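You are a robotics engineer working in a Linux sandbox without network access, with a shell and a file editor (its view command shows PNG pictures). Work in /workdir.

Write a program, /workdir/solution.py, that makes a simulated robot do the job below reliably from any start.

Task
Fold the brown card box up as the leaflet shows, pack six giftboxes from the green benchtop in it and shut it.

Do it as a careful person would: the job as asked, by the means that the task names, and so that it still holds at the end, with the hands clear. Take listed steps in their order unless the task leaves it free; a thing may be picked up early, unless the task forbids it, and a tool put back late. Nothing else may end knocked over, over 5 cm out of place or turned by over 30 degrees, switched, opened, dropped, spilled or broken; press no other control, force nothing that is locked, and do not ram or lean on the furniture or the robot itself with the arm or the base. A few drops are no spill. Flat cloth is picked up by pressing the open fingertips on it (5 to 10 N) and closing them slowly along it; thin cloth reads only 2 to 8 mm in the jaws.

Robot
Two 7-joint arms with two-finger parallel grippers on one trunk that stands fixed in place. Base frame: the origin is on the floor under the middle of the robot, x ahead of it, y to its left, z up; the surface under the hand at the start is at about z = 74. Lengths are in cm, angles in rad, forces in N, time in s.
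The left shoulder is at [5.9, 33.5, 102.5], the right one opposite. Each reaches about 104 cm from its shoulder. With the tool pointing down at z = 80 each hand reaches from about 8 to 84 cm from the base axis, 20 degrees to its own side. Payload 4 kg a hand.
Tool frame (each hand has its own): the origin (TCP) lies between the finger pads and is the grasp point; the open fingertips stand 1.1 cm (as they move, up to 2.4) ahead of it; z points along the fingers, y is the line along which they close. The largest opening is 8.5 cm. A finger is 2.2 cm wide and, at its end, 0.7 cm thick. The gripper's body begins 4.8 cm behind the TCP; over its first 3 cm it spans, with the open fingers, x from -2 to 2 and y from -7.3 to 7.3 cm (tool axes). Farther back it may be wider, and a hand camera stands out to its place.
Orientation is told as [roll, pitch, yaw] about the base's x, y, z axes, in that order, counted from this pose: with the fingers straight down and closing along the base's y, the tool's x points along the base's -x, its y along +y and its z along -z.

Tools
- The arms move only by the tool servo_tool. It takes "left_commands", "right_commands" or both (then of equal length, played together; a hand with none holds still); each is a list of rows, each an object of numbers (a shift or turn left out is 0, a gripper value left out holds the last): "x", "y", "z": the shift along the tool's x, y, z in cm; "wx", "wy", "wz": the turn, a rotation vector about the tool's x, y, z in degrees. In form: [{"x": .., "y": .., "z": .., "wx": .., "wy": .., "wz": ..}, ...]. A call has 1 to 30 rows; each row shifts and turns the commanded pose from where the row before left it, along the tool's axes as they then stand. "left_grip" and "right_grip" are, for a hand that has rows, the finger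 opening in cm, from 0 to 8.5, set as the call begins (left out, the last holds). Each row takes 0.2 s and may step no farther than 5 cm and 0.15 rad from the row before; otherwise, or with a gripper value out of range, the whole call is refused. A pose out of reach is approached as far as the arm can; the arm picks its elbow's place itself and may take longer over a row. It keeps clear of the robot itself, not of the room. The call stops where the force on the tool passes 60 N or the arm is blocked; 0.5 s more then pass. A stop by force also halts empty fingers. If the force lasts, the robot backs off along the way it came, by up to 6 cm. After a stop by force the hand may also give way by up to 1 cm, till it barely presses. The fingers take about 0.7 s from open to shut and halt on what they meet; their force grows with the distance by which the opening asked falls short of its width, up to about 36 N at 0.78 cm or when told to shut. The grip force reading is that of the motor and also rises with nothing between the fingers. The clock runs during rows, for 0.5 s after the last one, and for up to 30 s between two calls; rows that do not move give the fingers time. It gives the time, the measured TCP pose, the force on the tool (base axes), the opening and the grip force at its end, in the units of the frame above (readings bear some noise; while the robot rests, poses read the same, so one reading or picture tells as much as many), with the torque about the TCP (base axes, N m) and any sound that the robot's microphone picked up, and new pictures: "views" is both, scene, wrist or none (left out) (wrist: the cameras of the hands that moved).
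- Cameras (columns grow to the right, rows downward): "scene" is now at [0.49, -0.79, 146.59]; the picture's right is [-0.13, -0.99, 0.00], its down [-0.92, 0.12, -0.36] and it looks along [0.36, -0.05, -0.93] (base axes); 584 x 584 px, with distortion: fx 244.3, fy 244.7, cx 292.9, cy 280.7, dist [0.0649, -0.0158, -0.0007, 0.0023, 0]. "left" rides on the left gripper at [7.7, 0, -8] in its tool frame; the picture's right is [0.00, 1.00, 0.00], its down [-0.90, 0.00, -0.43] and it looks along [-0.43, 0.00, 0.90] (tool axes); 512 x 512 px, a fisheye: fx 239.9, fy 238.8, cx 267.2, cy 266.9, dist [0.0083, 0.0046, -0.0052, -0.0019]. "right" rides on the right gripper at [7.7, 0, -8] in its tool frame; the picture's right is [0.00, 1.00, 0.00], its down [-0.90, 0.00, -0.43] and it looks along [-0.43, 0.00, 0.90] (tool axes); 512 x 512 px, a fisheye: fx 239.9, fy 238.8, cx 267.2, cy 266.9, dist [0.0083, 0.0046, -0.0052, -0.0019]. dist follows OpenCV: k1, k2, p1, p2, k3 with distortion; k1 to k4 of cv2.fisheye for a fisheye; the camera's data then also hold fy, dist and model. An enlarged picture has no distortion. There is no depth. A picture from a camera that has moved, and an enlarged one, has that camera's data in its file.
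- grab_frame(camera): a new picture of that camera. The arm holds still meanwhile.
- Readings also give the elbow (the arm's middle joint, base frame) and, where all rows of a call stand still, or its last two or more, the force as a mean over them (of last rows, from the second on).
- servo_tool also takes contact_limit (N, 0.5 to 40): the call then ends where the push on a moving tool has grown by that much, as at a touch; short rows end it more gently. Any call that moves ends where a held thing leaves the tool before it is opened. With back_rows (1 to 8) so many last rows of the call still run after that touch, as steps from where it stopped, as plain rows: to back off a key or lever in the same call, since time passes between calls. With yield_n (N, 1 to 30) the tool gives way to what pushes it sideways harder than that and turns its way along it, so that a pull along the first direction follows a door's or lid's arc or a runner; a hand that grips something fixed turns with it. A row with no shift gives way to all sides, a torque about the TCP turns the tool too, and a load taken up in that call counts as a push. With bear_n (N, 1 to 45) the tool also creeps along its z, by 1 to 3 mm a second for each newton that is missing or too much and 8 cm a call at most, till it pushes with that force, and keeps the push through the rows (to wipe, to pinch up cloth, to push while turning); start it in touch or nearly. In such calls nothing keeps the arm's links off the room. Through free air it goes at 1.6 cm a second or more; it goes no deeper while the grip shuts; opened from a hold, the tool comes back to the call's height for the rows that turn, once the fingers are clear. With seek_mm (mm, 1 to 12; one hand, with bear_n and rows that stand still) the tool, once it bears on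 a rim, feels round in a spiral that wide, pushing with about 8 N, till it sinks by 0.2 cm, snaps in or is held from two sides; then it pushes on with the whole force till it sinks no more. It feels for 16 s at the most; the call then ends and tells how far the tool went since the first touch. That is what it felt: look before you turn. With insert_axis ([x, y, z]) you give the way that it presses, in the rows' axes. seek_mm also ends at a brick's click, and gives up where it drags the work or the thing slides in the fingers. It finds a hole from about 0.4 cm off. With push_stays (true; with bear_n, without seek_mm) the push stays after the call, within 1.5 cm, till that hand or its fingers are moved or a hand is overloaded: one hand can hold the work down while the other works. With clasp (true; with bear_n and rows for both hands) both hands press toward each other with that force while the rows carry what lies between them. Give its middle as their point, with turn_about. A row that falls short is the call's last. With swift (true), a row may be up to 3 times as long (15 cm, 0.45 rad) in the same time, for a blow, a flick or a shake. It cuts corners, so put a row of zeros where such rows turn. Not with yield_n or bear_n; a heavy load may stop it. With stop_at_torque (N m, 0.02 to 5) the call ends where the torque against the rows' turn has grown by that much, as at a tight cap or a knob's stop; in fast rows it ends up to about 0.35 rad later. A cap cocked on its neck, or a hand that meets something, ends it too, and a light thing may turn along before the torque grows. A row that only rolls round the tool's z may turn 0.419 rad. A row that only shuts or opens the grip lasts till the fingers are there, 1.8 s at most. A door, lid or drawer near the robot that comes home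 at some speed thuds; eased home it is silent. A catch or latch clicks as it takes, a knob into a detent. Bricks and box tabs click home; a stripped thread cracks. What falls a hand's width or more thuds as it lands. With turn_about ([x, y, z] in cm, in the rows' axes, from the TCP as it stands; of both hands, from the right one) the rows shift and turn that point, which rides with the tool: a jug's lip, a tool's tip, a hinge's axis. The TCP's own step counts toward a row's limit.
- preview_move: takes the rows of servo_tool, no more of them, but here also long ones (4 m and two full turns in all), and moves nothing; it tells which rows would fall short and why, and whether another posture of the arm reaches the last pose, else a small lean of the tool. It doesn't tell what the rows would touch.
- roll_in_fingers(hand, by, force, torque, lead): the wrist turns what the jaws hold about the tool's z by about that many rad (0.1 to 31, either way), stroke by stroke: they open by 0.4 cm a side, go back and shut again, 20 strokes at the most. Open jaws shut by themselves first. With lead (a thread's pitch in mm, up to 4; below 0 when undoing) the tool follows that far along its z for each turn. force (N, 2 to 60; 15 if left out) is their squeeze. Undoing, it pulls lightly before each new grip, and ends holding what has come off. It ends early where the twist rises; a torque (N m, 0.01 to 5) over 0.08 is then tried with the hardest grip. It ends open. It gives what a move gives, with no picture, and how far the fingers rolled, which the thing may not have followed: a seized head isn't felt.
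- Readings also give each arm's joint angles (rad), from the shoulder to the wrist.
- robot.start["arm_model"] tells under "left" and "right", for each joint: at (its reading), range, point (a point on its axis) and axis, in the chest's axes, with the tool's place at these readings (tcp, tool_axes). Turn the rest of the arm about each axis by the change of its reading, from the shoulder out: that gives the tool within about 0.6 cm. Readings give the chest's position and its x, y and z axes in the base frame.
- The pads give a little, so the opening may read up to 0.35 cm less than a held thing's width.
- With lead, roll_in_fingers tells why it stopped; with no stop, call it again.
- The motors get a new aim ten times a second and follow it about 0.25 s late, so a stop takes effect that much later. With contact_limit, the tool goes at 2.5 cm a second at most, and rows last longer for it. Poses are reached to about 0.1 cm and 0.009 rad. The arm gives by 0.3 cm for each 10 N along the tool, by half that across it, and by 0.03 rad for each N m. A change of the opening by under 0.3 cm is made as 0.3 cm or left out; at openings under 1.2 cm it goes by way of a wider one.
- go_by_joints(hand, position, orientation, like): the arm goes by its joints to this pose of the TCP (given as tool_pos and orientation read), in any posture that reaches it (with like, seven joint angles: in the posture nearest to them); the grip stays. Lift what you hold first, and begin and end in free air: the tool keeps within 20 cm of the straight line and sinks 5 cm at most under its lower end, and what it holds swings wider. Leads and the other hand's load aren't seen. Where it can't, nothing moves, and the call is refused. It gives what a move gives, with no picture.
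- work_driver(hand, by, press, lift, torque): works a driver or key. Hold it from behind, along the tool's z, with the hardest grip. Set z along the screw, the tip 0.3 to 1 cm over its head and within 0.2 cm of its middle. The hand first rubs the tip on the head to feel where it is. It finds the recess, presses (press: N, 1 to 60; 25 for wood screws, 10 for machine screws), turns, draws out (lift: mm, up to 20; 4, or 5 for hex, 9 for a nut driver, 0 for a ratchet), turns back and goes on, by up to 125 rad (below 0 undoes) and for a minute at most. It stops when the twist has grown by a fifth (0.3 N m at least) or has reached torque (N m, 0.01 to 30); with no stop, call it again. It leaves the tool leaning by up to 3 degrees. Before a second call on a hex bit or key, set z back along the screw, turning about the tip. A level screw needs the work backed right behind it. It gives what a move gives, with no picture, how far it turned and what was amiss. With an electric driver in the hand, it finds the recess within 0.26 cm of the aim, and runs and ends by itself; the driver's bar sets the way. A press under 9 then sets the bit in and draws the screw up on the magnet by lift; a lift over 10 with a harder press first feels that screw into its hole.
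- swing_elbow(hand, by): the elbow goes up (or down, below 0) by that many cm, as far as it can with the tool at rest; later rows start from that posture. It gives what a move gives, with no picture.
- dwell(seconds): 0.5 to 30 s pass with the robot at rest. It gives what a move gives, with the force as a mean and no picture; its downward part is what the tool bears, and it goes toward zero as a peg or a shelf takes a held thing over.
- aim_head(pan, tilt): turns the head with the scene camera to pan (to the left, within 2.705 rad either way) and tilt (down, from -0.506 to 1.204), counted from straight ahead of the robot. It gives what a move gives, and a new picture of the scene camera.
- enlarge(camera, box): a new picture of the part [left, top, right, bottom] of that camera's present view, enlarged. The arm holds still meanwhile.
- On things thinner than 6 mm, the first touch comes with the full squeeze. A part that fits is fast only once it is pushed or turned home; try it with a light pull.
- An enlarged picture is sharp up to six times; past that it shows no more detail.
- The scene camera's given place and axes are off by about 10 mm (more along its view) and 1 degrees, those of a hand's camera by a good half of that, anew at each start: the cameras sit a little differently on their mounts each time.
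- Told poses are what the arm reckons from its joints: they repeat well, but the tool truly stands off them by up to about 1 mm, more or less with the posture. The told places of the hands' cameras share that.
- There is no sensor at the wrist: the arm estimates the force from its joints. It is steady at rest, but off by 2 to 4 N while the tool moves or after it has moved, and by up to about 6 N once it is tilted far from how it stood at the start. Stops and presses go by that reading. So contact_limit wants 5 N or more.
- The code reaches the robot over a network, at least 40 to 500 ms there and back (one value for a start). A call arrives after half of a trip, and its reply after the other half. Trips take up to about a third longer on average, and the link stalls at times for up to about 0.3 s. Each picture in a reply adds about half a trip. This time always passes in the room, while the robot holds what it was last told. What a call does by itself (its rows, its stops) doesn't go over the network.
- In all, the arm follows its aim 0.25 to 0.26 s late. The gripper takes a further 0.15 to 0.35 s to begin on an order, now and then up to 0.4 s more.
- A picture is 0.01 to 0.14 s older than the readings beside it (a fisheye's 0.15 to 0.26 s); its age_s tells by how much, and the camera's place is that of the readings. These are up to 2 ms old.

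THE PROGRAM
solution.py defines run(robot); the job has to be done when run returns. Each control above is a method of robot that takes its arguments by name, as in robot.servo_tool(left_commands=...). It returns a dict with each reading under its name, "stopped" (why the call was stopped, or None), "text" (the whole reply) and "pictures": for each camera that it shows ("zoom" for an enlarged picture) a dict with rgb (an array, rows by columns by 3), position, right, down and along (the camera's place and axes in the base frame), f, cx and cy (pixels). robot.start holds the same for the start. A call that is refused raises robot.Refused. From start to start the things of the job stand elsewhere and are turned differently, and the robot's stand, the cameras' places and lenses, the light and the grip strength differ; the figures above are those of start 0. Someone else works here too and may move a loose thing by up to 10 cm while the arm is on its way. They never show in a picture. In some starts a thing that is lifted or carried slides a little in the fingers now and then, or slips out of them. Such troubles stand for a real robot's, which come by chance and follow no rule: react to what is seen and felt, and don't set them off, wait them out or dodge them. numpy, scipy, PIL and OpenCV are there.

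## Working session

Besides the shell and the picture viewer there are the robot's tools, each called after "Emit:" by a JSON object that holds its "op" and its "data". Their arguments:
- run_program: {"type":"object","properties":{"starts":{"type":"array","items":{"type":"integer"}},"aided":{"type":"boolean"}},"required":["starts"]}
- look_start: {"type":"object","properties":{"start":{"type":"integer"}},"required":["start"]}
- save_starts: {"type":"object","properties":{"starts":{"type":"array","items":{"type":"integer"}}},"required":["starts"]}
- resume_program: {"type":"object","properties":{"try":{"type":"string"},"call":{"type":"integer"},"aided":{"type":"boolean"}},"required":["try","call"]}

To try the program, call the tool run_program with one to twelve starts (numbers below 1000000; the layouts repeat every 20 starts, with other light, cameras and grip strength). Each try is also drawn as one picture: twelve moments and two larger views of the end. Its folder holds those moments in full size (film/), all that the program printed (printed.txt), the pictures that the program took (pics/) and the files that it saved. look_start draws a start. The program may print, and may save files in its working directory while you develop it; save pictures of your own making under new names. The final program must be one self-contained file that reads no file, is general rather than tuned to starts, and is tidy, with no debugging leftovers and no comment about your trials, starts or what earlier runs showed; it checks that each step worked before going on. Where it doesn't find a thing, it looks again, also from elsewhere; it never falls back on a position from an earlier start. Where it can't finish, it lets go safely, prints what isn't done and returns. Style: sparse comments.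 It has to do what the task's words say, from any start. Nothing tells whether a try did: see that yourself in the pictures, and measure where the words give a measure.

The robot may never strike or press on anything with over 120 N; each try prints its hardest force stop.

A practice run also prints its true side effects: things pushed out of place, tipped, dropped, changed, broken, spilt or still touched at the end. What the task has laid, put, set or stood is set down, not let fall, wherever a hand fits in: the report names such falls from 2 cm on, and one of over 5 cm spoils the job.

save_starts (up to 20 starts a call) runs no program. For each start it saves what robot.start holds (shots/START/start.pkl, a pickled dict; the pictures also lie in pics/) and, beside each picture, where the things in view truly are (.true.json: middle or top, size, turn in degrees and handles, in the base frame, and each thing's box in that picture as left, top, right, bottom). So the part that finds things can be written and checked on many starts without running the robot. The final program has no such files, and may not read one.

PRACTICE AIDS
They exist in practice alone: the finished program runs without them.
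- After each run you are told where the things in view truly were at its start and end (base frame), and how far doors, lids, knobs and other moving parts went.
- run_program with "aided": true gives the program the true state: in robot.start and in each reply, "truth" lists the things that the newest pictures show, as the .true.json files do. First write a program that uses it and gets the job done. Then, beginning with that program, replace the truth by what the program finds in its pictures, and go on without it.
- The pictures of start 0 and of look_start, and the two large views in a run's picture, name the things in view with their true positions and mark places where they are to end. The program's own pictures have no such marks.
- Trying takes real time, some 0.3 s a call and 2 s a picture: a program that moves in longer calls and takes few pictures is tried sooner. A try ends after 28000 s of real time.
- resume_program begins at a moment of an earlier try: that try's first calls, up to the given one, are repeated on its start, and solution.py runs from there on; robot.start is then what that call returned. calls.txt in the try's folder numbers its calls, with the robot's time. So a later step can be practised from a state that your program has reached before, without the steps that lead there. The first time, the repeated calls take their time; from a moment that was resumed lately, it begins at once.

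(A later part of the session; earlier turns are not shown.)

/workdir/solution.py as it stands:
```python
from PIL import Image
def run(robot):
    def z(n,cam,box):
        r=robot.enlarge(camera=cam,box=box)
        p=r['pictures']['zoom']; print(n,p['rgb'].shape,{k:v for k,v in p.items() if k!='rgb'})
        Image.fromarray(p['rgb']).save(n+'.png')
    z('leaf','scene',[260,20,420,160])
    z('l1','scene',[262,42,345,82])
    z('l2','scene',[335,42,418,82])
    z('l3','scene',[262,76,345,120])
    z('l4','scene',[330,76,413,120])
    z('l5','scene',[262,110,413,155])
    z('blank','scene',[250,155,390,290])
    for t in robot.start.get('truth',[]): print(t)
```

View /workdir/pics/rect.png

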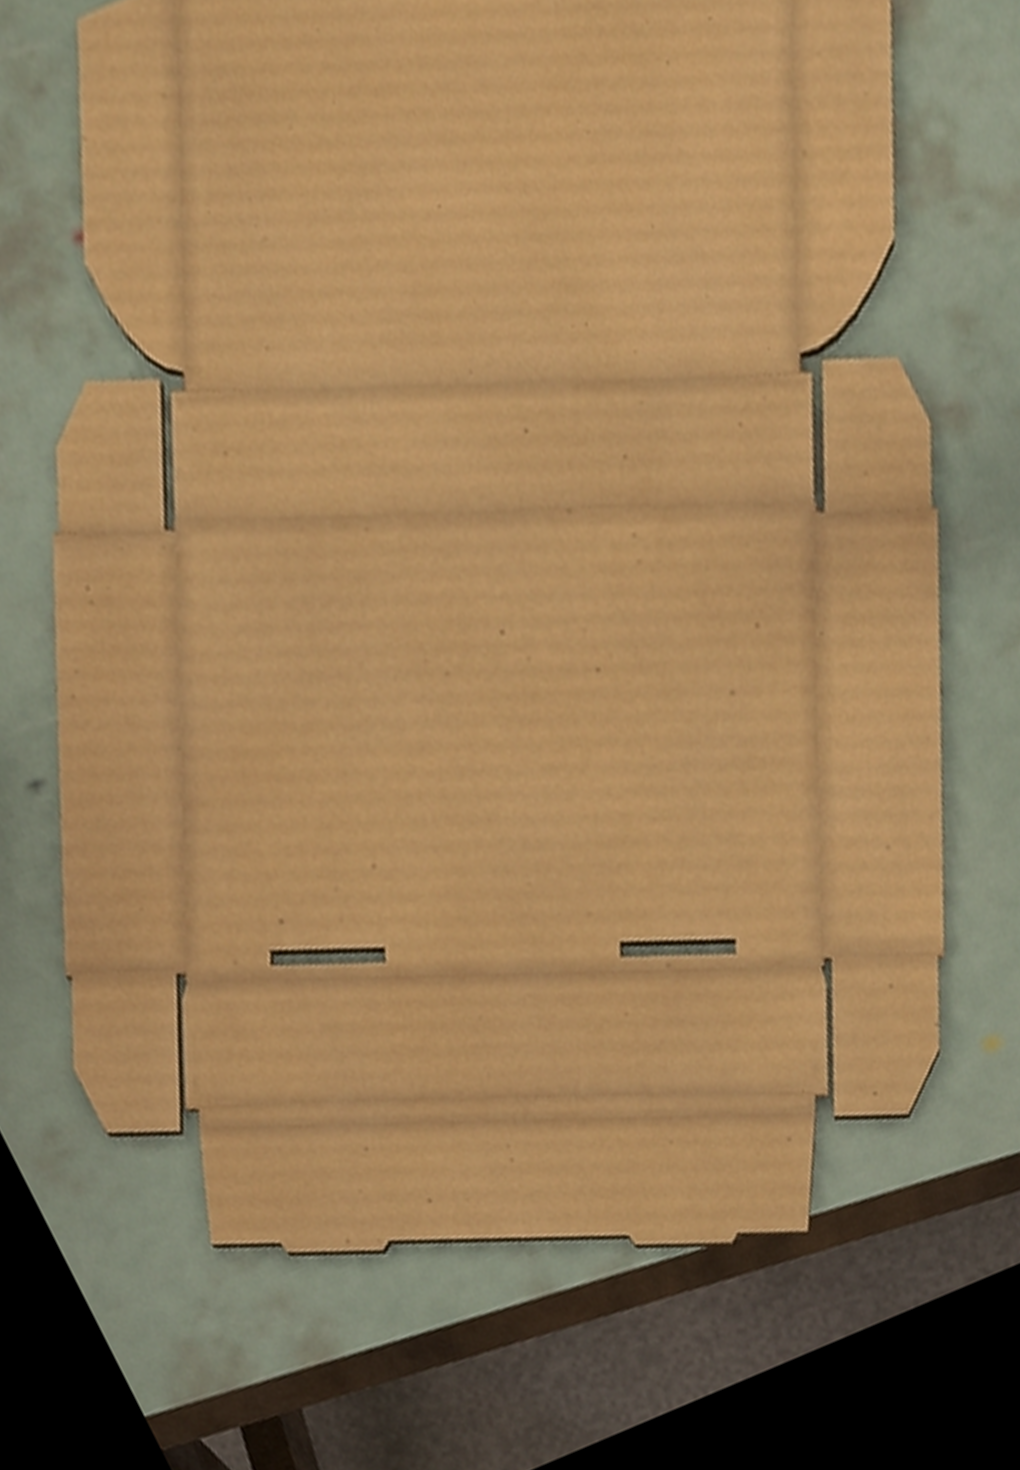

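```bash
mkdir -p /workdir/dev && cd /workdir
cat > dev/lib.py <<'E'
import numpy as np
from scipy.spatial.transform import Rotation as Rot
from PIL import Image

DOWN = np.diag([-1.0, 1.0, -1.0])
X, Y, Z = np.eye(3)
def rot(axis, deg):
    a = np.asarray(axis, float)
    return Rot.from_rotvec(a / np.linalg.norm(a) * np.radians(deg)).as_matrix()
def logr(R):
    return Rot.from_matrix(R).as_rotvec()
def tip_len(w):
    return -3.3 + np.sqrt(5.75 ** 2 - (w / 2 - 0.57) ** 2)
def V(*a):
    return np.array(a, float)

class Rig:
    def __init__(s, robot):
        s.robot = robot
        s.r = robot.start
        s.cmd = {h: s.pose(h) for h in ('left', 'right')}
        s.grip = {h: float(np.clip(s.r[h + '_width'], 0, 8.5)) for h in s.cmd}
        s.Bp, s.BR = V(0, 0, 74), np.eye(3)
        s.n = 0
        s.ang = {}
    def pose(s, h):
        return V(*s.r[h + '_tool_pos']), Rot.from_euler('xyz', s.r[h + '_orientation']).as_matrix() @ DOWN
    def set_box(s, x, y, yaw):
        s.Bp, s.BR = V(x, y, 74), rot(Z, yaw)
    def W(s, h, tip, R, w=None):
        Rw = s.BR @ R
        return s.Bp + s.BR @ np.asarray(tip, float) - Rw[:, 2] * tip_len(s.grip[h] if w is None else w), Rw
    def tip(s, h, cmd=False):
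        p, R = s.cmd[h] if cmd else s.pose(h)
        return s.BR.T @ (p + R[:, 2] * tip_len(s.grip[h]) - s.Bp)
    def ori(s, h):
        return s.BR.T @ s.cmd[h][1]
    def force(s, h):
        return s.BR.T @ V(*s.r[h + '_force'])
    def dense(s, h, way, step, turn):
        out, (p, R) = [], s.cmd[h]
        for q, Q in way:
            w = logr(R.T @ Q)
            n = max(1, int(np.ceil(max(np.linalg.norm(q - p) / step, np.linalg.norm(w) / turn) - 1e-6)))
            out += [(p + (q - p) * k / n, R @ Rot.from_rotvec(w * k / n).as_matrix()) for k in range(1, n + 1)]
            p, R = q, Q
        return out
    def play(s, ways, grips=None, step=4.0, turn=0.14, **kw):
        grips = grips or {}
        seq = {h: s.dense(h, w, step, turn) for h, w in ways.items()}
        n = max(map(len, seq.values()))
        for h in seq:
            seq[h] += [seq[h][-1]] * (n - len(seq[h]))
        for i in range(0, n, 30):
            args = dict(kw)
            for h, poses in seq.items():
                rows, (p, R) = [], s.cmd[h]
                for q, Q in poses[i:i + 30]:
                    rows.append(dict(zip(('x', 'y', 'z', 'wx', 'wy', 'wz'), map(float, np.r_[R.T @ (q - p), np.degrees(logr(R.T @ Q))]))))
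                    p, R = q, Q
                s.cmd[h] = (p, R)
                args[h + '_commands'] = rows
                if h in grips and i == 0:
                    args[h + '_grip'] = s.grip[h] = float(grips[h])
            s.r = s.robot.servo_tool(**args)
            s.n += 1
            if s.r['stopped']:
                print('   stopped:', s.r['stopped'][:160])
                for h in seq:
                    s.cmd[h] = s.pose(h)
                return False
        return True
    def go(s, h, pts, grip=None, **kw):
        w = s.grip[h] if grip is None else grip
        return s.play({h: [s.W(h, t, R, w) for t, R in pts]}, None if grip is None else {h: grip}, **kw)
    def say(s, tag, hands=('left', 'right')):
        print(f"[{s.n}] {tag}: " + ' | '.join(f"{h[0]} tip {np.round(s.tip(h), 2)} cmd-tip {np.round(s.tip(h, True) - s.tip(h), 2)} F {np.round(s.force(h), 1)} w {s.r[h + '_width']}" for h in hands))
    def truth(s, r):
        o = []
        for t in r.get('truth', []):
            if t['name'] == 'brown card box':
                c = s.BR.T @ (V(*t['centre']) - s.Bp)
                s.tb = t
                o.insert(0, f"box {np.round(c, 1)} yaw {t['yaw'] + 90} tilt {t['tilt']}")
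            elif 'now' in t:
                s.ang[t['name'][15:]] = t['now']
                o.append(f"{t['name'][15:]} {t['now']:.0f}")
        return ', '.join(o)
    def snap(s, name, cam='scene', c=(3, 0, 2), half=20):
        if cam == 'scene':
            k = s.robot.start['pictures']['scene'] if not hasattr(s, 'sc') else s.sc
            d = s.Bp + s.BR @ V(*c) - k['position']
            z = d @ k['along']; x = k['f'] * (d @ k['right']) / z + k['cx']; y = k['f'] * (d @ k['down']) / z + k['cy']; a = k['f'] * half / z
            r = s.robot.enlarge(camera='scene', box=[int(x - a), int(max(0, y - a)), int(x + a), int(y + a)])
            im = r['pictures']['zoom']['rgb']
        else:
            r = s.robot.grab_frame(camera=cam)
            im = r['pictures'][cam]['rgb']
        s.n += 1
        Image.fromarray(im).save(f's{s.n:03d}_{name}.png')
        print(f'[{s.n}] {name}:', s.truth(r))
        return r
    def true_box(s):
        t = [t for t in s.robot.start['truth'] if t['name'] == 'brown card box'][0]
        s.set_box(t['centre'][0], t['centre'][1], t['yaw'] + 90)
E
cat > dev/mk.sh <<'E'
#!/bin/bash
cd /workdir; cat dev/lib.py "$@" > solution.py; python3 -m py_compile solution.py
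E
chmod +x dev/mk.sh
cat > dev/sheet.py <<'E'
import sys,glob,os
from PIL import Image,ImageDraw
d=sys.argv[1]
if not os.path.isdir(d): d=sorted(glob.glob('/workdir/runs/*'))[-1] if d=='last' else sorted(glob.glob(f'/workdir/runs/{d}*'))[-1]
pat=sys.argv[2] if len(sys.argv)>2 else 's*.png'
fs=sorted(f for p in pat.split(',') for f in glob.glob(d+'/'+p))
S=int(sys.argv[3]) if len(sys.argv)>3 else 420
c=min(len(fs),int(sys.argv[4]) if len(sys.argv)>4 else 3)
W=Image.new('RGB',(S*c,S*((len(fs)+c-1)//c)))
for i,f in enumerate(fs):
    im=Image.open(f).convert('RGB').resize((S,S),Image.LANCZOS); ImageDraw.Draw(im).text((3,3),os.path.basename(f),fill=(255,255,0))
    W.paste(im,(S*(i%c),S*(i//c)))
W.save('/workdir/pics/sheet.png'); print(d,len(fs))
E
cat > dev/e1.py <<'E'
def run(robot):
    g = Rig(robot); g.true_box()
    RR = rot(X, 15) @ DOWN
    g.play({'left': [g.W('left', (0, 15.6, 6), DOWN, 0)], 'right': [g.W('right', (0, -3, 6), RR, 0)]}, {'left': 0, 'right': 0})
    g.say('above'); print(g.r['text'])
    g.go('right', [((0, -3, 1.2), RR)])
    g.go('left', [((0, 15.6, 1.0), DOWN)])
    g.say('near')
    for z in (0.6, 0.4, 0.3, 0.2, 0.1, 0, -0.1, -0.2):
        g.play({'left': [g.W('left', (0, 15.6, z), DOWN)] * 3, 'right': [g.W('right', (0, -3, z), RR)] * 3})
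        g.say(f'z{z}')
    g.play({h: [g.cmd[h]] * 3 for h in g.cmd}); g.say('still')
    g.go('left', [((0, 15.6, 0.08), DOWN)] * 2); g.say('up')
    g.snap('a', 'left')
    for v in (15.2, 15.0, 14.9, 14.8, 14.7, 14.6):
        g.go('left', [((0, v, 0.08), DOWN)] * 3); g.say(f'v{v}')
    for a in (5, 10, 20, 30, 45):
        g.go('left', [((0, 10.15 + 3.65 * np.cos(np.radians(a)) + 0.8, 0.08 + 3.9 * np.sin(np.radians(a))), DOWN)] * 3, step=0.3); g.say(f'a{a}')
        if a in (10, 45): g.snap('a', 'left')
    g.snap('b')
E
dev/mk.sh dev/e1.py
```

```text
(no output)
```

Emit:
{"op": "run_program", "data": {"starts": [0], "aided": true}}

```text
start 0: the program ran to its end; ended at 36 s after 28 calls; force stops 0; side effects: order box is still touched; picture: runs/003_start0/film.png
truly, at the start (base frame, cm): brown card box middle [42.2, 2.9, 74.1], turned -91.0 degrees; giftbox middle [28.6, 23.1, 74.8], turned -115.0 degrees; brown card box inside top [42.4, 2.9, 74.3], turned -91.0 degrees; giftbox middle [42.4, 23.7, 74.8], turned -90.0 degrees; giftbox middle [52.7, -21.5, 74.8], turned -63.0 degrees; giftbox middle [29.4, -20.5, 74.8], turned -96.0 degrees; giftbox middle [51.0, 22.2, 74.8], turned -61.0 degrees; giftbox middle [38.8, -16.4, 74.8], turned -116.0 degrees; brown card box right back ear middle [51.0, -9.3, 74.1], turned to 0.0 degrees (shut 90.0, open 0.0); brown card box right lid wing middle [60.0, -8.6, 74.1], turned to 0.0 degrees (shut 90.0, open 0.0); brown card box right side middle [42.0, -9.2, 74.1], turned to 0.0 degrees (shut 90.0, open 0.0); brown card box left back ear middle [51.5, 14.8, 74.1], turned to 0.0 degrees (shut 90.0, open 0.0); brown card box left side middle [42.5, 15.0, 74.1], turned to 0.0 degrees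 (shut 90.0, open 0.0); brown card box back wall middle [51.3, 2.8, 74.1], turned to -0.0 degrees (shut 90.0, open 0.0); brown card box lid middle [59.9, 2.6, 74.1], turned to 0.0 degrees (shut 90.0, open 0.0); brown card box right front ear middle [32.7, -9.0, 74.1], turned to 0.0 degrees (shut 90.0, open 0.0)
truly, at the end (base frame, cm): brown card box middle [42.2, 2.9, 74.1], turned -91.0 degrees; giftbox middle [28.6, 23.1, 74.8], turned -115.0 degrees; brown card box inside top [42.4, 2.9, 74.3], turned -91.0 degrees; giftbox middle [42.4, 23.7, 74.8], turned -90.0 degrees; giftbox middle [52.7, -21.5, 74.8], turned -63.0 degrees; giftbox middle [29.4, -20.5, 74.8], turned -96.0 degrees; giftbox middle [51.0, 22.2, 74.8], turned -61.0 degrees; giftbox middle [38.8, -16.4, 74.8], turned -116.0 degrees; brown card box left side middle [42.5, 15.1, 74.1], turned to -0.0 degrees (shut 90.0, open 0.0); brown card box right side middle [42.0, -9.2, 74.1], turned to 0.0 degrees (shut 90.0, open 0.0); brown card box back wall middle [51.4, 2.8, 74.1], turned to 0.0 degrees (shut 90.0, open 0.0); brown card box front wall middle [33.1, 3.1, 74.1], turned to -0.0 degrees (shut 90.0, open 0.0); brown card box left front ear middle [33.2, 15.2, 74.2], turned to 0.0 degrees (shut 90.0, open 0.0); brown card box left back ear middle [51.5, 14.9, 74.2], turned to 0.0 degrees (shut 90.0, open 0.0); brown card box wall top middle [30.8, 3.2, 74.2], turned to -0.0 degrees (shut 90.0, open 0.0); brown card box right back ear middle [51.1, -9.3, 74.1], turned to 0.0 degrees (shut 90.0, open 0.0)
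truly, parts that move: brown card box right back ear turns from 90 (shut) to 0 (open) degrees: 0 at the start, 0 to 0 on the way, 0 at the end; brown card box right lid wing turns from 90 (shut) to 0 (open) degrees: 0 at the start, 0 to 0 on the way, 0 at the end; brown card box right side turns from 90 (shut) to 0 (open) degrees: 0 at the start, 0 to 0 on the way, 0 at the end; brown card box left back ear turns from 90 (shut) to 0 (open) degrees: 0 at the start, 0 to 0 on the way, 0 at the end; brown card box left side turns from 90 (shut) to 0 (open) degrees: 0 at the start, 0 to 0 on the way, -0 at the end; brown card box back wall turns from 90 (shut) to 0 (open) degrees: -0 at the start, -0 to -0 on the way, 0 at the end; brown card box lid turns from 90 (shut) to 0 (open) degrees: 0 at the start, 0 to 0 on the way, 0 at the end; brown card box right front ear turns from 90 (shut) to 0 (open) degrees: 0 at the start, 0 to 0 on the way, 0 at the end
0, left side 0, right side 0, left front ear -0, back wall 0, left back ear 0, front wall -0, wall top -0, right back ear 0
[15] v15.2: l tip [-0.06 15.16  0.15] cmd-tip [ 0.06  0.04 -0.07] F [1.2 0.6 0.6] w 0.0 | r tip [ 0.04 -3.    0.25] cmd-tip [-0.04  0.   -0.45] F [-2.1 -2.9 12.3] w 0.0
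[16] v15.0: l tip [-0.1  15.05  0.16] cmd-tip [ 0.1  -0.05 -0.08] F [1.2 1.2 0.1] w 0.0 | r tip [ 0.04 -2.99  0.25] cmd-tip [-0.04 -0.01 -0.45] F [-2.1 -2.8 12.4] w 0.0
[17] v14.9: l tip [-0.05 14.91  0.1 ] cmd-tip [ 0.05 -0.01 -0.02] F [ 1.3  1.4 -0.7] w 0.0 | r tip [ 0.04 -2.99  0.25] cmd-tip [-0.04 -0.01 -0.45] F [-2.  -2.8 12.3] w 0.0
[18] v14.8: l tip [-0.06 14.82  0.12] cmd-tip [ 0.06 -0.02 -0.04] F [ 0.2  0.8 -0.5] w 0.0 | r tip [ 0.04 -2.99  0.25] cmd-tip [-0.04 -0.01 -0.45] F [-2.1 -2.7 12.3] w 0.0
[19] v14.7: l tip [-0.04 14.65  0.1 ] cmd-tip [ 0.04  0.05 -0.02] F [-0.3  2.   0.2] w 0.0 | r tip [ 0.04 -2.99  0.25] cmd-tip [-0.04 -0.01 -0.45] F [-2.1 -2.7 12.3] w 0.0
[20] v14.6: l tip [-0.06 14.58  0.2 ] cmd-tip [ 0.06  0.02 -0.12] F [-0.3  3.   1.6] w 0.0 | r tip [ 0.04 -2.99  0.25] cmd-tip [-0.04 -0.01 -0.45] F [-2.  -2.7 12.3] w 0.0
[21] a5: l tip [-0.06 14.57  0.4 ] cmd-tip [0.06 0.01 0.02] F [1.  1.4 0.1] w 0.0 | r tip [ 0.04 -2.99  0.25] cmd-tip [-0.04 -0.01 -0.45] F [-2.  -2.7 12.3] w 0.0
[22] a10: l tip [-0.03 14.56  0.85] cmd-tip [ 0.03 -0.02 -0.09] F [ 0.6  0.5 -0.5] w 0.0 | r tip [ 0.04 -2.99  0.25] cmd-tip [-0.04 -0.01 -0.45] F [-1.9 -2.6 12.3] w 0.0
[23] a: box [0.  0.  0.1] yaw -1.0 tilt 0, left side -0, right side 0, left front ear 0, left back ear 0, back wall 0, front wall -0, wall top -0, right back ear 0
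[24] a20: l tip [-1.000e-02  1.441e+01  1.490e+00] cmd-tip [ 0.01 -0.03 -0.07] F [ 0.7  0.6 -1.2] w 0.0 | r tip [ 0.04 -2.99  0.25] cmd-tip [-0.04 -0.01 -0.45] F [-2.  -2.6 12.3] w 0.0
[25] a30: l tip [-0.02 14.1   2.09] cmd-tip [ 0.02  0.01 -0.06] F [ 0.2  0.4 -0.1] w 0.0 | r tip [ 0.05 -2.99  0.25] cmd-tip [-0.05 -0.01 -0.45] F [-1.8 -2.6 12.1] w 0.0
[26] a45: l tip [-0.02 13.58  2.88] cmd-tip [ 0.02 -0.05 -0.04] F [ 1.   0.5 -1.6] w 0.0 | r tip [ 0.05 -2.98  0.25] cmd-tip [-0.05 -0.02 -0.45] F [-1.9 -2.6 12.2] w 0.0
[27] a: box [0.  0.  0.1] yaw -1.0 tilt 0, left side -0, right side 0, back wall 0, front wall -0, left front ear 0, left back ear 0, wall top -0, right back ear 0
[28] b: box [0.  0.  0.1] yaw -1.0 tilt 0, left side -0, right side 0, back wall 0, front wall -0, left front ear 0, left back ear 0, wall top -0, right back ear 0
```

```bash
cd /workdir; cat $(ls -d runs/* | tail -1)/printed.txt; python3 dev/sheet.py last 's*.png' 512 2
```

```text
[1] above: l tip [-0.08 15.61  5.98] cmd-tip [ 0.08 -0.01  0.02] F [0.7 0.8 0.7] w 0.0 | r tip [-0.08 -3.02  6.05] cmd-tip [ 0.08  0.02 -0.05] F [ 0.1 -0.6  0.4] w 0.0
t: 1.9
left_tool_pos: [42.39, 18.51, 82.4]
left_orientation: [0.0, -0.002, -0.014]
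left_force: [0.7, 0.8, 0.7]
left_ft_torque: [0.05, 0.12, 0.22]
left_width: 0.0
left_gripper_force: 29.4
left_joint angles: [0.073, 0.567, -0.424, 1.991, 0.374, 0.656, 2.417]
left_elbow: [28.39, 31.99, 138.08]
right_tool_pos: [42.06, -0.74, 82.39]
right_orientation: [0.26, 0.003, -0.017]
right_force: [0.1, -0.6, 0.4]
right_ft_torque: [-0.03, 0.12, 0.01]
right_width: 0.0
right_gripper_force: 28.9
right_joint angles: [0.199, 0.7, -0.59, 1.852, 0.319, 0.538, 2.218]
right_elbow: [32.39, -28.3, 134.89]
left joints allow a turn about the tool's z of: [1.396, -6.283]
right joints allow a turn about the tool's z of: [6.283, -1.571]
chest position: [0.01, -0.01, 102.5]
chest axes: [[1.0, 0.0, 0.0], [0.0, 1.0, 0.0], [0.0, 0.0, 1.0]]
head pan, tilt: [-0.129, 1.201]
[3] near: l tip [-0.1  15.62  1.01] cmd-tip [ 0.1  -0.02 -0.01] F [0.7 0.  0.6] w 0.0 | r tip [-0.02 -3.02  1.21] cmd-tip [ 0.02  0.02 -0.01] F [ 1.4 -1.2  1.6] w 0.0
[4] z0.6: l tip [-0.04 15.59  0.64] cmd-tip [ 0.04  0.01 -0.04] F [1.3 0.5 0.7] w 0.0 | r tip [-0.   -2.99  0.58] cmd-tip [ 0.   -0.01  0.02] F [-0.1 -1.4  1.6] w 0.0
[5] z0.4: l tip [-0.04 15.61  0.46] cmd-tip [ 0.04 -0.01 -0.06] F [ 0.8  1.1 -0.2] w 0.0 | r tip [ 0.02 -3.    0.37] cmd-tip [-0.02 -0.    0.03] F [-0.3 -1.1  1. ] w 0.0
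[6] z0.3: l tip [-0.03 15.61  0.34] cmd-tip [ 0.03 -0.01 -0.04] F [0.6 0.  1.5] w 0.0 | r tip [ 0.04 -3.    0.32] cmd-tip [-0.04 -0.   -0.02] F [ 0.1 -0.9  2.3] w 0.0
[7] z0.2: l tip [-0.05 15.61  0.24] cmd-tip [ 0.05 -0.01 -0.04] F [ 0.7 -0.3  1. ] w 0.0 | r tip [ 0.03 -3.01  0.31] cmd-tip [-0.03  0.01 -0.11] F [-0.3 -1.1  3.8] w 0.0
[8] z0.1: l tip [-0.04 15.59  0.16] cmd-tip [ 0.04  0.01 -0.06] F [0.5 1.  0.8] w 0.0 | r tip [ 0.03 -3.01  0.29] cmd-tip [-0.03  0.01 -0.19] F [-0.7 -1.5  5.9] w 0.0
[9] z0: l tip [-0.05 15.61  0.06] cmd-tip [ 0.05 -0.01 -0.06] F [1.2 1.3 0.4] w 0.0 | r tip [ 0.03 -3.01  0.27] cmd-tip [-0.03  0.01 -0.27] F [-1.3 -1.9  8. ] w 0.0
[10] z-0.1: l tip [-0.04 15.59  0.02] cmd-tip [ 0.04  0.01 -0.12] F [1.3 1.3 1.5] w 0.0 | r tip [ 0.03 -3.    0.26] cmd-tip [-0.03  0.   -0.36] F [-1.7 -2.3 10.2] w 0.0
[11] z-0.2: l tip [-0.04 15.59  0.02] cmd-tip [ 0.04  0.01 -0.22] F [1.1 1.7 4.7] w 0.0 | r tip [ 0.03 -3.    0.25] cmd-tip [-0.03  0.   -0.45] F [-2.1 -2.8 12.3] w 0.0
[12] still: l tip [-0.04 15.59  0.02] cmd-tip [ 0.04  0.01 -0.22] F [1.2 1.5 4.7] w 0.0 | r tip [ 0.03 -3.    0.25] cmd-tip [-0.03  0.   -0.45] F [-2.  -2.9 12.3] w 0.0
[13] up: l tip [-0.07 15.58  0.11] cmd-tip [ 0.07  0.02 -0.03] F [1.1 1.  0.4] w 0.0 | r tip [ 0.03 -3.    0.25] cmd-tip [-0.03  0.   -0.45] F [-2.1 -2.8 12.4] w 0.0
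[14] a: box [0.  0.  0.1] yaw -1.0 tilt 0, left side 0, right side 0, left front ear -0, back wall 0, left back ear 0, front wall -0, wall top -0, right back ear 0
[15] v15.2: l tip [-0.06 15.16  0.15] cmd-tip [ 0.06  0.04 -0.07] F [1.2 0.6 0.6] w 0.0 | r tip [ 0.04 -3.    0.25] cmd-tip [-0.04  0.   -0.45] F [-2.1 -2.9 12.3] w 0.0
[16] v15.0: l tip [-0.1  15.05  0.16] cmd-tip [ 0.1  -0.05 -0.08] F [1.2 1.2 0.1] w 0.0 | r tip [ 0.04 -2.99  0.25] cmd-tip [-0.04 -0.01 -0.45] F [-2.1 -2.8 12.4] w 0.0
[17] v14.9: l tip [-0.05 14.91  0.1 ] cmd-tip [ 0.05 -0.01 -0.02] F [ 1.3  1.4 -0.7] w 0.0 | r tip [ 0.04 -2.99  0.25] cmd-tip [-0.04 -0.01 -0.45] F [-2.  -2.8 12.3] w 0.0
[18] v14.8: l tip [-0.06 14.82  0.12] cmd-tip [ 0.06 -0.02 -0.04] F [ 0.2  0.8 -0.5] w 0.0 | r tip [ 0.04 -2.99  0.25] cmd-tip [-0.04 -0.01 -0.45] F [-2.1 -2.7 12.3] w 0.0
[19] v14.7: l tip [-0.04 14.65  0.1 ] cmd-tip [ 0.04  0.05 -0.02] F [-0.3  2.   0.2] w 0.0 | r tip [ 0.04 -2.99  0.25] cmd-tip [-0.04 -0.01 -0.45] F [-2.1 -2.7 12.3] w 0.0
[20] v14.6: l tip [-0.06 14.58  0.2 ] cmd-tip [ 0.06  0.02 -0.12] F [-0.3  3.   1.6] w 0.0 | r tip [ 0.04 -2.99  0.25] cmd-tip [-0.04 -0.01 -0.45] F [-2.  -2.7 12.3] w 0.0
[21] a5: l tip [-0.06 14.57  0.4 ] cmd-tip [0.06 0.01 0.02] F [1.  1.4 0.1] w 0.0 | r tip [ 0.04 -2.99  0.25] cmd-tip [-0.04 -0.01 -0.45] F [-2.  -2.7 12.3] w 0.0
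[22] a10: l tip [-0.03 14.56  0.85] cmd-tip [ 0.03 -0.02 -0.09] F [ 0.6  0.5 -0.5] w 0.0 | r tip [ 0.04 -2.99  0.25] cmd-tip [-0.04 -0.01 -0.45] F [-1.9 -2.6 12.3] w 0.0
[23] a: box [0.  0.  0.1] yaw -1.0 tilt 0, left side -0, right side 0, left front ear 0, left back ear 0, back wall 0, front wall -0, wall top -0, right back ear 0
[24] a20: l tip [-1.000e-02  1.441e+01  1.490e+00] cmd-tip [ 0.01 -0.03 -0.07] F [ 0.7  0.6 -1.2] w 0.0 | r tip [ 0.04 -2.99  0.25] cmd-tip [-0.04 -0.01 -0.45] F [-2.  -2.6 12.3] w 0.0
[25] a30: l tip [-0.02 14.1   2.09] cmd-tip [ 0.02  0.01 -0.06] F [ 0.2  0.4 -0.1] w 0.0 | r tip [ 0.05 -2.99  0.25] cmd-tip [-0.05 -0.01 -0.45] F [-1.8 -2.6 12.1] w 0.0
[26] a45: l tip [-0.02 13.58  2.88] cmd-tip [ 0.02 -0.05 -0.04] F [ 1.   0.5 -1.6] w 0.0 | r tip [ 0.05 -2.98  0.25] cmd-tip [-0.05 -0.02 -0.45] F [-1.9 -2.6 12.2] w 0.0
[27] a: box [0.  0.  0.1] yaw -1.0 tilt 0, left side -0, right side 0, back wall 0, front wall -0, left front ear 0, left back ear 0, wall top -0, right back ear 0
[28] b: box [0.  0.  0.1] yaw -1.0 tilt 0, left side -0, right side 0, back wall 0, front wall -0, left front ear 0, left back ear 0, wall top -0, right back ear 0
/workdir/runs/003_start0 4
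```

View /workdir/pics/sheet.png

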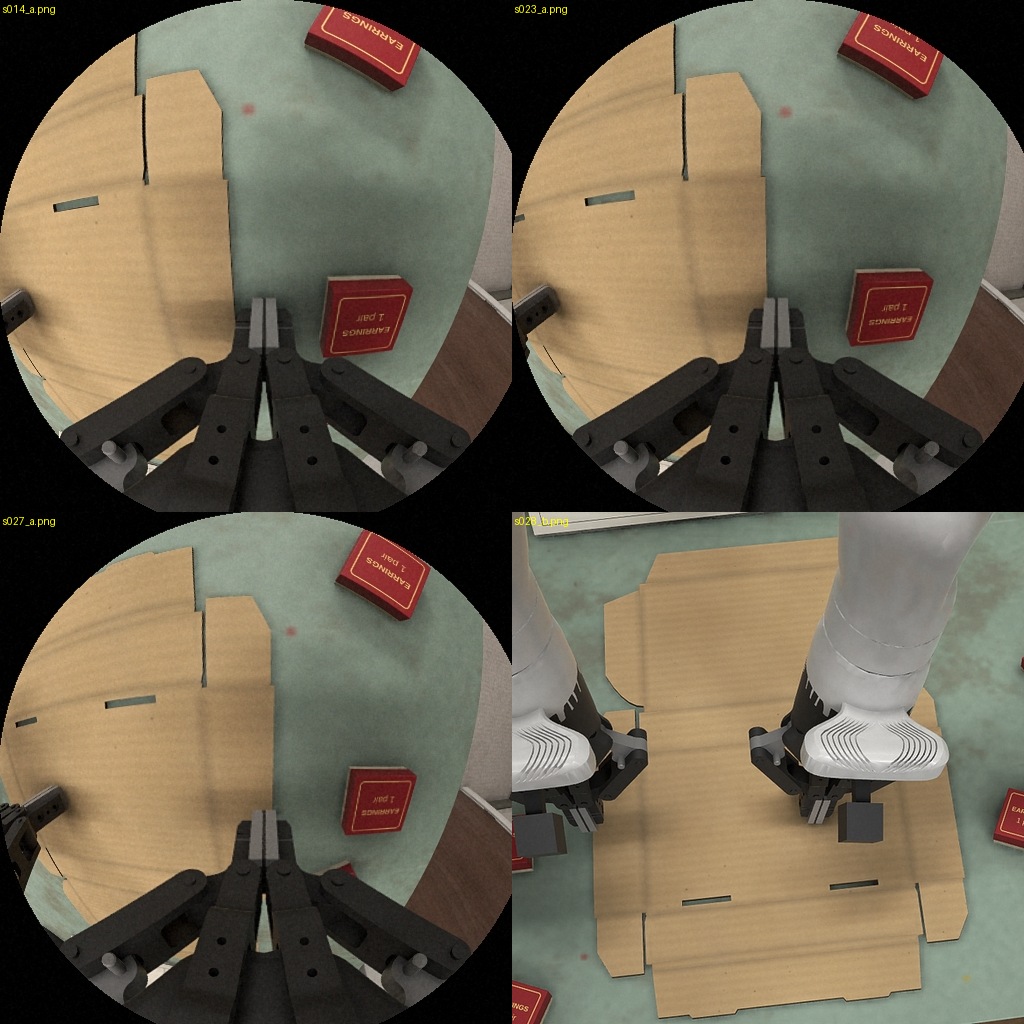

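```bash
cd /workdir && python3 - <<'E'
s=open('dev/lib.py').read()
s=s.replace("DOWN = np.diag","""np.set_printoptions(suppress=True)
def print(*a):
    with open('log.txt', 'a') as f:
        f.write(' '.join(map(str, a)) + '\\n')
DOWN = np.diag""")
s=s.replace("""f"{h[0]} tip {np.round(s.tip(h), 2)} cmd-tip {np.round(s.tip(h, True) - s.tip(h), 2)} F {np.round(s.force(h), 1)} w {s.r[h + '_width']}" for""","""f"{h[0]} {fmt(s.tip(h))} F {fmt(s.force(h), 1)} w{s.r[h + '_width']:.1f}" for""")
s=s.replace("class Rig:","""def fmt(a, n=2):
    return '(' + ' '.join(f'{x:.{n}f}' for x in a) + ')'
def cs(a):
    return np.cos(np.radians(a)), np.sin(np.radians(a))
class Rig:""")
s=s.replace("""                o.append(f"{t['name'][15:]} {t['now']:.0f}")""","""                if abs(t['now']) > 0.5: o.append(f"{t['name'][15:]} {t['now']:.0f}")""")
s=s.replace("""f"box {np.round(c, 1)} yaw""","""f"box {fmt(c, 1)} yaw""")
open('dev/lib.py','w').write(s)
E
cat > dev/last.sh <<'E'
#!/bin/bash
cd /workdir; d=$(ls -d runs/* | tail -1); echo $d; cat $d/log.txt; tail -5 $d/printed.txt; python3 dev/sheet.py last "${1:-s*.png}" ${2:-400} ${3:-3}
E
chmod +x dev/last.sh
cat > dev/e2.py <<'E'
def run(robot):
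    g = Rig(robot); g.true_box()
    RR = rot(X, 15) @ DOWN
    g.play({'left': [g.W('left', (0, 15.6, 6), DOWN, 0)], 'right': [g.W('right', (0, -3, 6), RR, 0)]}, {'left': 0, 'right': 0})
    g.go('right', [((0, -3, 1.2), RR)])
    g.go('right', [((0, -3, -0.5), RR)], step=0.5)
    L = ('left',)
    for name, R, off, z0 in (('back', DOWN, 0.62, -0.03), ('side', rot(Z, 90) @ DOWN, 1.1, -0.03), ('corner', rot(Z, 45) @ DOWN, 1.2, -0.03)):
        g.go('left', [(g.tip('left') * V(1, 1, 0) + V(0, 2, 6), g.ori('left')), ((0, 16, 6), R), ((0, 16, 1), R)])
        g.go('left', [((0, 14.1 + off + 0.3, z0), R)] * 2, step=0.5); g.say(name, L)
        for d in (0, 0.1, 0.2, 0.3, 0.4):
            g.go('left', [((0, 14.1 + off - d, z0), R)] * 3); g.say(f'd{d}', L)
        for a in (3, 6, 10, 20):
            c, s = cs(a)
            g.go('left', [((0, 10.15 + 3.55 * c + off, z0 + 3.9 * s), R)] * 3, step=0.3); g.say(f'a{a}', L)
        g.snap(name, 'left')
        if g.ang.get('left side', 0) > 5: break
    for a in (30, 45, 60):
        c, s = cs(a)
        g.go('left', [((0, 10.15 + 3.55 * c + off, z0 + 3.6 * s), R)] * 3, step=0.3); g.say(f'a{a}', L)
    g.snap('b', 'left')
E
dev/mk.sh dev/e2.py
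```

```text
(no output)
```

Emit:
{"op": "run_program", "data": {"starts": [0], "aided": true}}

```text
start 0: the program ran to its end; ended at 61 s after 43 calls; force stops 0; side effects: order box is still touched; picture: runs/004_start0/film.png
truly, at the start (base frame, cm): brown card box middle [42.2, 2.9, 74.1], turned -91.0 degrees; giftbox middle [28.6, 23.1, 74.8], turned -115.0 degrees; brown card box inside top [42.4, 2.9, 74.3], turned -91.0 degrees; giftbox middle [42.4, 23.7, 74.8], turned -90.0 degrees; giftbox middle [52.7, -21.5, 74.8], turned -63.0 degrees; giftbox middle [29.4, -20.5, 74.8], turned -96.0 degrees; giftbox middle [51.0, 22.2, 74.8], turned -61.0 degrees; giftbox middle [38.8, -16.4, 74.8], turned -116.0 degrees; brown card box right back ear middle [51.0, -9.3, 74.1], turned to 0.0 degrees (shut 90.0, open 0.0); brown card box right lid wing middle [60.0, -8.6, 74.1], turned to 0.0 degrees (shut 90.0, open 0.0); brown card box right side middle [42.0, -9.2, 74.1], turned to 0.0 degrees (shut 90.0, open 0.0); brown card box left back ear middle [51.5, 14.8, 74.1], turned to 0.0 degrees (shut 90.0, open 0.0); brown card box left side middle [42.5, 15.0, 74.1], turned to 0.0 degrees (shut 90.0, open 0.0); brown card box back wall middle [51.3, 2.8, 74.1], turned to -0.0 degrees (shut 90.0, open 0.0); brown card box lid middle [59.9, 2.6, 74.1], turned to 0.0 degrees (shut 90.0, open 0.0); brown card box right front ear middle [32.7, -9.0, 74.1], turned to 0.0 degrees (shut 90.0, open 0.0)
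truly, at the end (base frame, cm): brown card box middle [42.3, 3.0, 74.1], turned -91.0 degrees; giftbox middle [28.6, 23.1, 74.8], turned -115.0 degrees; brown card box inside top [42.5, 3.0, 74.3], turned -91.0 degrees; giftbox middle [42.4, 23.7, 74.8], turned -90.0 degrees; giftbox middle [52.7, -21.5, 74.8], turned -63.0 degrees; giftbox middle [29.4, -20.5, 74.8], turned -96.0 degrees; giftbox middle [51.0, 22.2, 74.8], turned -61.0 degrees; giftbox middle [38.8, -16.4, 74.8], turned -116.0 degrees; brown card box left side middle [42.5, 15.1, 74.2], turned to 0.2 degrees (shut 90.0, open 0.0); brown card box right side middle [42.1, -9.2, 74.1], turned to 0.0 degrees (shut 90.0, open 0.0); brown card box back wall middle [51.4, 2.8, 74.1], turned to 0.0 degrees (shut 90.0, open 0.0); brown card box front wall middle [33.2, 3.1, 74.1], turned to -0.0 degrees (shut 90.0, open 0.0); brown card box left front ear middle [33.3, 15.2, 74.2], turned to -0.0 degrees (shut 90.0, open 0.0); brown card box left back ear middle [51.6, 14.9, 74.2], turned to 0.0 degrees (shut 90.0, open 0.0); brown card box wall top middle [30.9, 3.2, 74.2], turned to -0.0 degrees (shut 90.0, open 0.0); brown card box right back ear middle [51.1, -9.3, 74.1], turned to 0.0 degrees (shut 90.0, open 0.0)
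truly, parts that move: brown card box right back ear turns from 90 (shut) to 0 (open) degrees: 0 at the start, 0 to 0 on the way, 0 at the end; brown card box right lid wing turns from 90 (shut) to 0 (open) degrees: 0 at the start, 0 to 0 on the way, 0 at the end; brown card box right side turns from 90 (shut) to 0 (open) degrees: 0 at the start, 0 to 0 on the way, 0 at the end; brown card box left back ear turns from 90 (shut) to 0 (open) degrees: 0 at the start, 0 to 0 on the way, 0 at the end; brown card box left side turns from 90 (shut) to 0 (open) degrees: 0 at the start, 0 to 7.6 on the way, 0.2 at the end; brown card box back wall turns from 90 (shut) to 0 (open) degrees: -0 at the start, -0 to -0 on the way, 0 at the end; brown card box lid turns from 90 (shut) to 0 (open) degrees: 0 at the start, 0 to 0 on the way, 0 at the end; brown card box right front ear turns from 90 (shut) to 0 (open) degrees: 0 at the start, 0 to 0 on the way, 0 at the end
```

```bash
/workdir/dev/last.sh
```

```text
runs/004_start0
[5] back: l (-0.10 14.97 0.02) F (1.3 0.6 0.5) w0.0
[6] d0: l (-0.02 14.69 0.03) F (1.7 1.3 -0.5) w0.0
[7] d0.1: l (-0.04 14.63 0.06) F (1.7 2.6 -0.6) w0.0
[8] d0.2: l (-0.05 14.60 0.06) F (2.3 3.8 -0.7) w0.0
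[9] d0.3: l (-0.03 14.58 0.04) F (2.5 5.7 -0.6) w0.0
[10] d0.4: l (-0.03 14.56 0.04) F (1.0 6.2 0.0) w0.0
[11] a3: l (-0.02 14.57 0.19) F (1.9 5.1 -1.8) w0.0
[12] a6: l (-0.04 14.51 0.37) F (2.5 6.9 -2.3) w0.0
[13] a10: l (-0.02 14.26 0.70) F (-0.5 1.6 -0.7) w0.0
[14] a20: l (-0.04 14.09 1.37) F (0.1 0.6 -0.5) w0.0
[15] back: box (0.0 0.0 0.1) yaw -1.0 tilt 0
[17] side: l (-0.05 15.45 0.07) F (0.9 1.2 2.1) w0.0
[18] d0: l (-0.07 15.15 0.07) F (0.1 1.5 0.2) w0.0
[19] d0.1: l (-0.07 15.15 0.07) F (-0.0 1.7 0.3) w0.0
[20] d0.2: l (-0.06 15.14 0.07) F (-0.5 4.9 0.6) w0.0
[21] d0.3: l (-0.06 15.14 0.07) F (-0.3 6.6 0.7) w0.0
[22] d0.4: l (-0.06 15.14 0.06) F (-0.1 8.3 0.9) w0.0
[23] a3: l (-0.06 15.14 0.17) F (0.8 8.8 -0.3) w0.0
[24] a6: l (-0.04 15.12 0.29) F (1.5 8.0 -0.2) w0.0
[25] a10: l (-0.00 14.69 0.71) F (0.6 0.8 0.4) w0.0
[26] a20: l (-0.04 14.57 1.35) F (0.2 1.4 -0.1) w0.0
[27] side: box (0.1 0.0 0.1) yaw -1.0 tilt 0, left side 1
[29] corner: l (-0.14 15.60 0.04) F (1.5 1.5 0.6) w0.0
[30] d0: l (-0.04 15.36 0.08) F (1.2 0.6 -0.1) w0.0
[31] d0.1: l (-0.05 15.24 0.03) F (0.1 1.5 0.9) w0.0
[32] d0.2: l (-0.05 15.19 0.03) F (0.9 3.5 0.7) w0.0
[33] d0.3: l (-0.05 15.17 -0.01) F (-0.6 5.5 0.9) w0.0
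[34] d0.4: l (-0.05 15.16 -0.01) F (-0.6 6.0 0.8) w0.0
[35] a3: l (-0.09 15.14 0.16) F (2.0 4.6 -0.9) w0.0
[36] a6: l (-0.05 15.14 0.30) F (0.3 4.8 -1.7) w0.0
[37] a10: l (-0.05 15.12 0.63) F (0.8 4.2 -2.8) w0.0
[38] a20: l (-0.03 14.72 1.37) F (1.5 0.8 -1.2) w0.0
[39] corner: box (0.1 0.0 0.1) yaw -1.0 tilt 0
[40] a30: l (-0.01 14.42 1.86) F (1.2 0.9 -1.4) w0.0
[41] a45: l (-0.07 13.90 2.60) F (1.2 1.2 -1.0) w0.0
[42] a60: l (-0.07 13.17 3.14) F (1.2 1.0 -0.4) w0.0
[43] b: box (0.1 0.1 0.1) yaw -1.0 tilt 0
/workdir/runs/004_start0 4
```

```bash
cd /workdir && cat > dev/e3.py <<'E'
def run(robot):
    g = Rig(robot); g.true_box()
    RR = rot(X, 20) @ DOWN
    g.play({'left': [g.W('left', (0, 15.6, 6), DOWN, 8.5)], 'right': [g.W('right', (0, -4, 6), RR, 0)]}, {'left': 8.5, 'right': 0})
    g.go('right', [((0, -4, 1.2), RR)])
    g.go('right', [((0, -4, -0.6), RR)], step=0.5)
    L = ('left',)
    R = rot(X, -4) @ DOWN
    def P(v, z, w=8.5):
        return (V(0, v, z) - R[:, 1] * w / 2, R)
    g.go('left', [P(15, 6), P(15, 1)])
    for z in (0.3, 0.1, 0, -0.1):
        g.go('left', [P(14.7, z)] * 2, step=0.5); g.say(f'z{z}', L)
    z0 = 0.05
    for d in (-0.2, 0, 0.1, 0.2, 0.3, 0.4, 0.5):
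        g.go('left', [P(14.1 - d, z0)] * 3); g.say(f'd{d}', L)
    g.snap('a', 'left')
    for a in (3, 6, 10, 15, 20, 30):
        c, s = cs(a)
        g.go('left', [P(10.15 + 3.45 * c, z0 + 3.7 * s)] * 3, step=0.3); g.say(f'a{a}')
        if a in (6, 15, 30): g.snap('b', 'left')
E
dev/mk.sh dev/e3.py
```

```text
(no output)
```

Emit:
{"op": "run_program", "data": {"starts": [0], "aided": true}}

```text
start 0: the program ran to its end; ended at 31 s after 25 calls; force stops 0; side effects: order box is still touched; picture: runs/005_start0/film.png
truly, at the start (base frame, cm): brown card box middle [42.2, 2.9, 74.1], turned -91.0 degrees; giftbox middle [28.6, 23.1, 74.8], turned -115.0 degrees; brown card box inside top [42.4, 2.9, 74.3], turned -91.0 degrees; giftbox middle [42.4, 23.7, 74.8], turned -90.0 degrees; giftbox middle [52.7, -21.5, 74.8], turned -63.0 degrees; giftbox middle [29.4, -20.5, 74.8], turned -96.0 degrees; giftbox middle [51.0, 22.2, 74.8], turned -61.0 degrees; giftbox middle [38.8, -16.4, 74.8], turned -116.0 degrees; brown card box right back ear middle [51.0, -9.3, 74.1], turned to 0.0 degrees (shut 90.0, open 0.0); brown card box right lid wing middle [60.0, -8.6, 74.1], turned to 0.0 degrees (shut 90.0, open 0.0); brown card box right side middle [42.0, -9.2, 74.1], turned to 0.0 degrees (shut 90.0, open 0.0); brown card box left back ear middle [51.5, 14.8, 74.1], turned to 0.0 degrees (shut 90.0, open 0.0); brown card box left side middle [42.5, 15.0, 74.1], turned to 0.0 degrees (shut 90.0, open 0.0); brown card box back wall middle [51.3, 2.8, 74.1], turned to -0.0 degrees (shut 90.0, open 0.0); brown card box lid middle [59.9, 2.6, 74.1], turned to 0.0 degrees (shut 90.0, open 0.0); brown card box right front ear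 middle [32.7, -9.0, 74.1], turned to 0.0 degrees (shut 90.0, open 0.0)
truly, at the end (base frame, cm): brown card box middle [42.3, 3.0, 74.1], turned -91.0 degrees; giftbox middle [28.6, 23.1, 74.8], turned -115.0 degrees; brown card box inside top [42.4, 3.0, 74.3], turned -91.0 degrees; giftbox middle [42.4, 23.7, 74.8], turned -90.0 degrees; giftbox middle [52.7, -21.5, 74.8], turned -63.0 degrees; giftbox middle [29.4, -20.5, 74.8], turned -96.0 degrees; giftbox middle [51.0, 22.2, 74.8], turned -61.0 degrees; giftbox middle [38.8, -16.4, 74.8], turned -116.0 degrees; brown card box left side middle [42.5, 15.1, 74.1], turned to -0.0 degrees (shut 90.0, open 0.0); brown card box right side middle [42.0, -9.1, 74.1], turned to 0.0 degrees (shut 90.0, open 0.0); brown card box left front ear middle [33.2, 15.2, 74.2], turned to 0.0 degrees (shut 90.0, open 0.0); brown card box left back ear middle [51.5, 14.9, 74.2], turned to 0.0 degrees (shut 90.0, open 0.0); brown card box back wall middle [51.4, 2.8, 74.1], turned to 0.0 degrees (shut 90.0, open 0.0); brown card box front wall middle [33.1, 3.1, 74.1], turned to 0.0 degrees (shut 90.0, open 0.0); brown card box right back ear middle [51.1, -9.3, 74.1], turned to 0.0 degrees (shut 90.0, open 0.0); brown card box right front ear middle [32.8, -8.9, 74.2], turned to -0.0 degrees (shut 90.0, open 0.0)
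truly, parts that move: brown card box right back ear turns from 90 (shut) to 0 (open) degrees: 0 at the start, 0 to 0 on the way, 0 at the end; brown card box right lid wing turns from 90 (shut) to 0 (open) degrees: 0 at the start, 0 to 0 on the way, 0 at the end; brown card box right side turns from 90 (shut) to 0 (open) degrees: 0 at the start, 0 to 0 on the way, 0 at the end; brown card box left back ear turns from 90 (shut) to 0 (open) degrees: 0 at the start, 0 to 0 on the way, 0 at the end; brown card box left side turns from 90 (shut) to 0 (open) degrees: 0 at the start, 0 to 0 on the way, -0 at the end; brown card box back wall turns from 90 (shut) to 0 (open) degrees: -0 at the start, -0 to -0 on the way, 0 at the end; brown card box lid turns from 90 (shut) to 0 (open) degrees: 0 at the start, 0 to 0 on the way, 0 at the end; brown card box right front ear turns from 90 (shut) to 0 (open) degrees: 0 at the start, 0 to 0 on the way, -0 at the end
```

```bash
/workdir/dev/last.sh 's*.png' 450 2
```

```text
runs/005_start0
[5] z0.3: l (-0.11 10.50 0.64) F (0.2 1.1 0.5) w8.5
[6] z0.1: l (-0.02 10.47 0.47) F (0.6 1.1 1.4) w8.5
[7] z0: l (-0.05 10.47 0.38) F (1.3 0.8 2.0) w8.5
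[8] z-0.1: l (-0.04 10.45 0.33) F (1.7 1.3 4.1) w8.5
[9] d-0.2: l (-0.03 10.04 0.36) F (0.6 0.1 -0.7) w8.5
[10] d0: l (-0.08 9.82 0.39) F (1.6 1.0 -1.3) w8.5
[11] d0.1: l (-0.01 9.73 0.44) F (1.2 2.4 1.1) w8.5
[12] d0.2: l (-0.02 9.70 0.47) F (1.5 3.3 2.1) w8.5
[13] d0.3: l (-0.04 9.69 0.46) F (1.4 3.4 2.2) w8.5
[14] d0.4: l (-0.03 9.57 0.53) F (0.9 3.7 2.9) w8.5
[15] d0.5: l (-0.04 9.49 0.53) F (0.9 4.2 4.0) w8.5
[16] a: box (-0.0 0.1 0.1) yaw -1.0 tilt 0
[17] a3: l (-0.08 9.27 0.61) F (0.4 0.5 1.3) w8.5 | r (0.11 -3.93 0.26) F (-3.0 -3.0 20.8) w0.0
[18] a6: l (-0.06 9.31 0.74) F (0.8 1.3 -0.5) w8.5 | r (0.11 -3.93 0.26) F (-3.1 -2.9 20.9) w0.0
[19] b: box (-0.0 0.1 0.1) yaw -1.0 tilt 0
[20] a10: l (-0.05 9.30 0.98) F (0.7 0.0 0.0) w8.5 | r (0.10 -3.92 0.26) F (-3.1 -2.8 20.8) w0.0
[21] a15: l (-0.04 9.26 1.30) F (1.1 -0.1 0.1) w8.5 | r (0.10 -3.92 0.26) F (-3.1 -2.8 20.7) w0.0
[22] b: box (0.1 0.1 0.1) yaw -1.0 tilt 0
[23] a20: l (-0.01 9.16 1.64) F (1.0 0.2 -0.5) w8.5 | r (0.11 -3.91 0.26) F (-3.1 -2.8 20.6) w0.0
[24] a30: l (-0.02 8.84 2.24) F (0.2 -0.3 -0.3) w8.5 | r (0.11 -3.91 0.26) F (-2.9 -2.8 20.6) w0.0
[25] b: box (0.1 0.1 0.1) yaw -1.0 tilt 0
/workdir/runs/005_start0 4
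```

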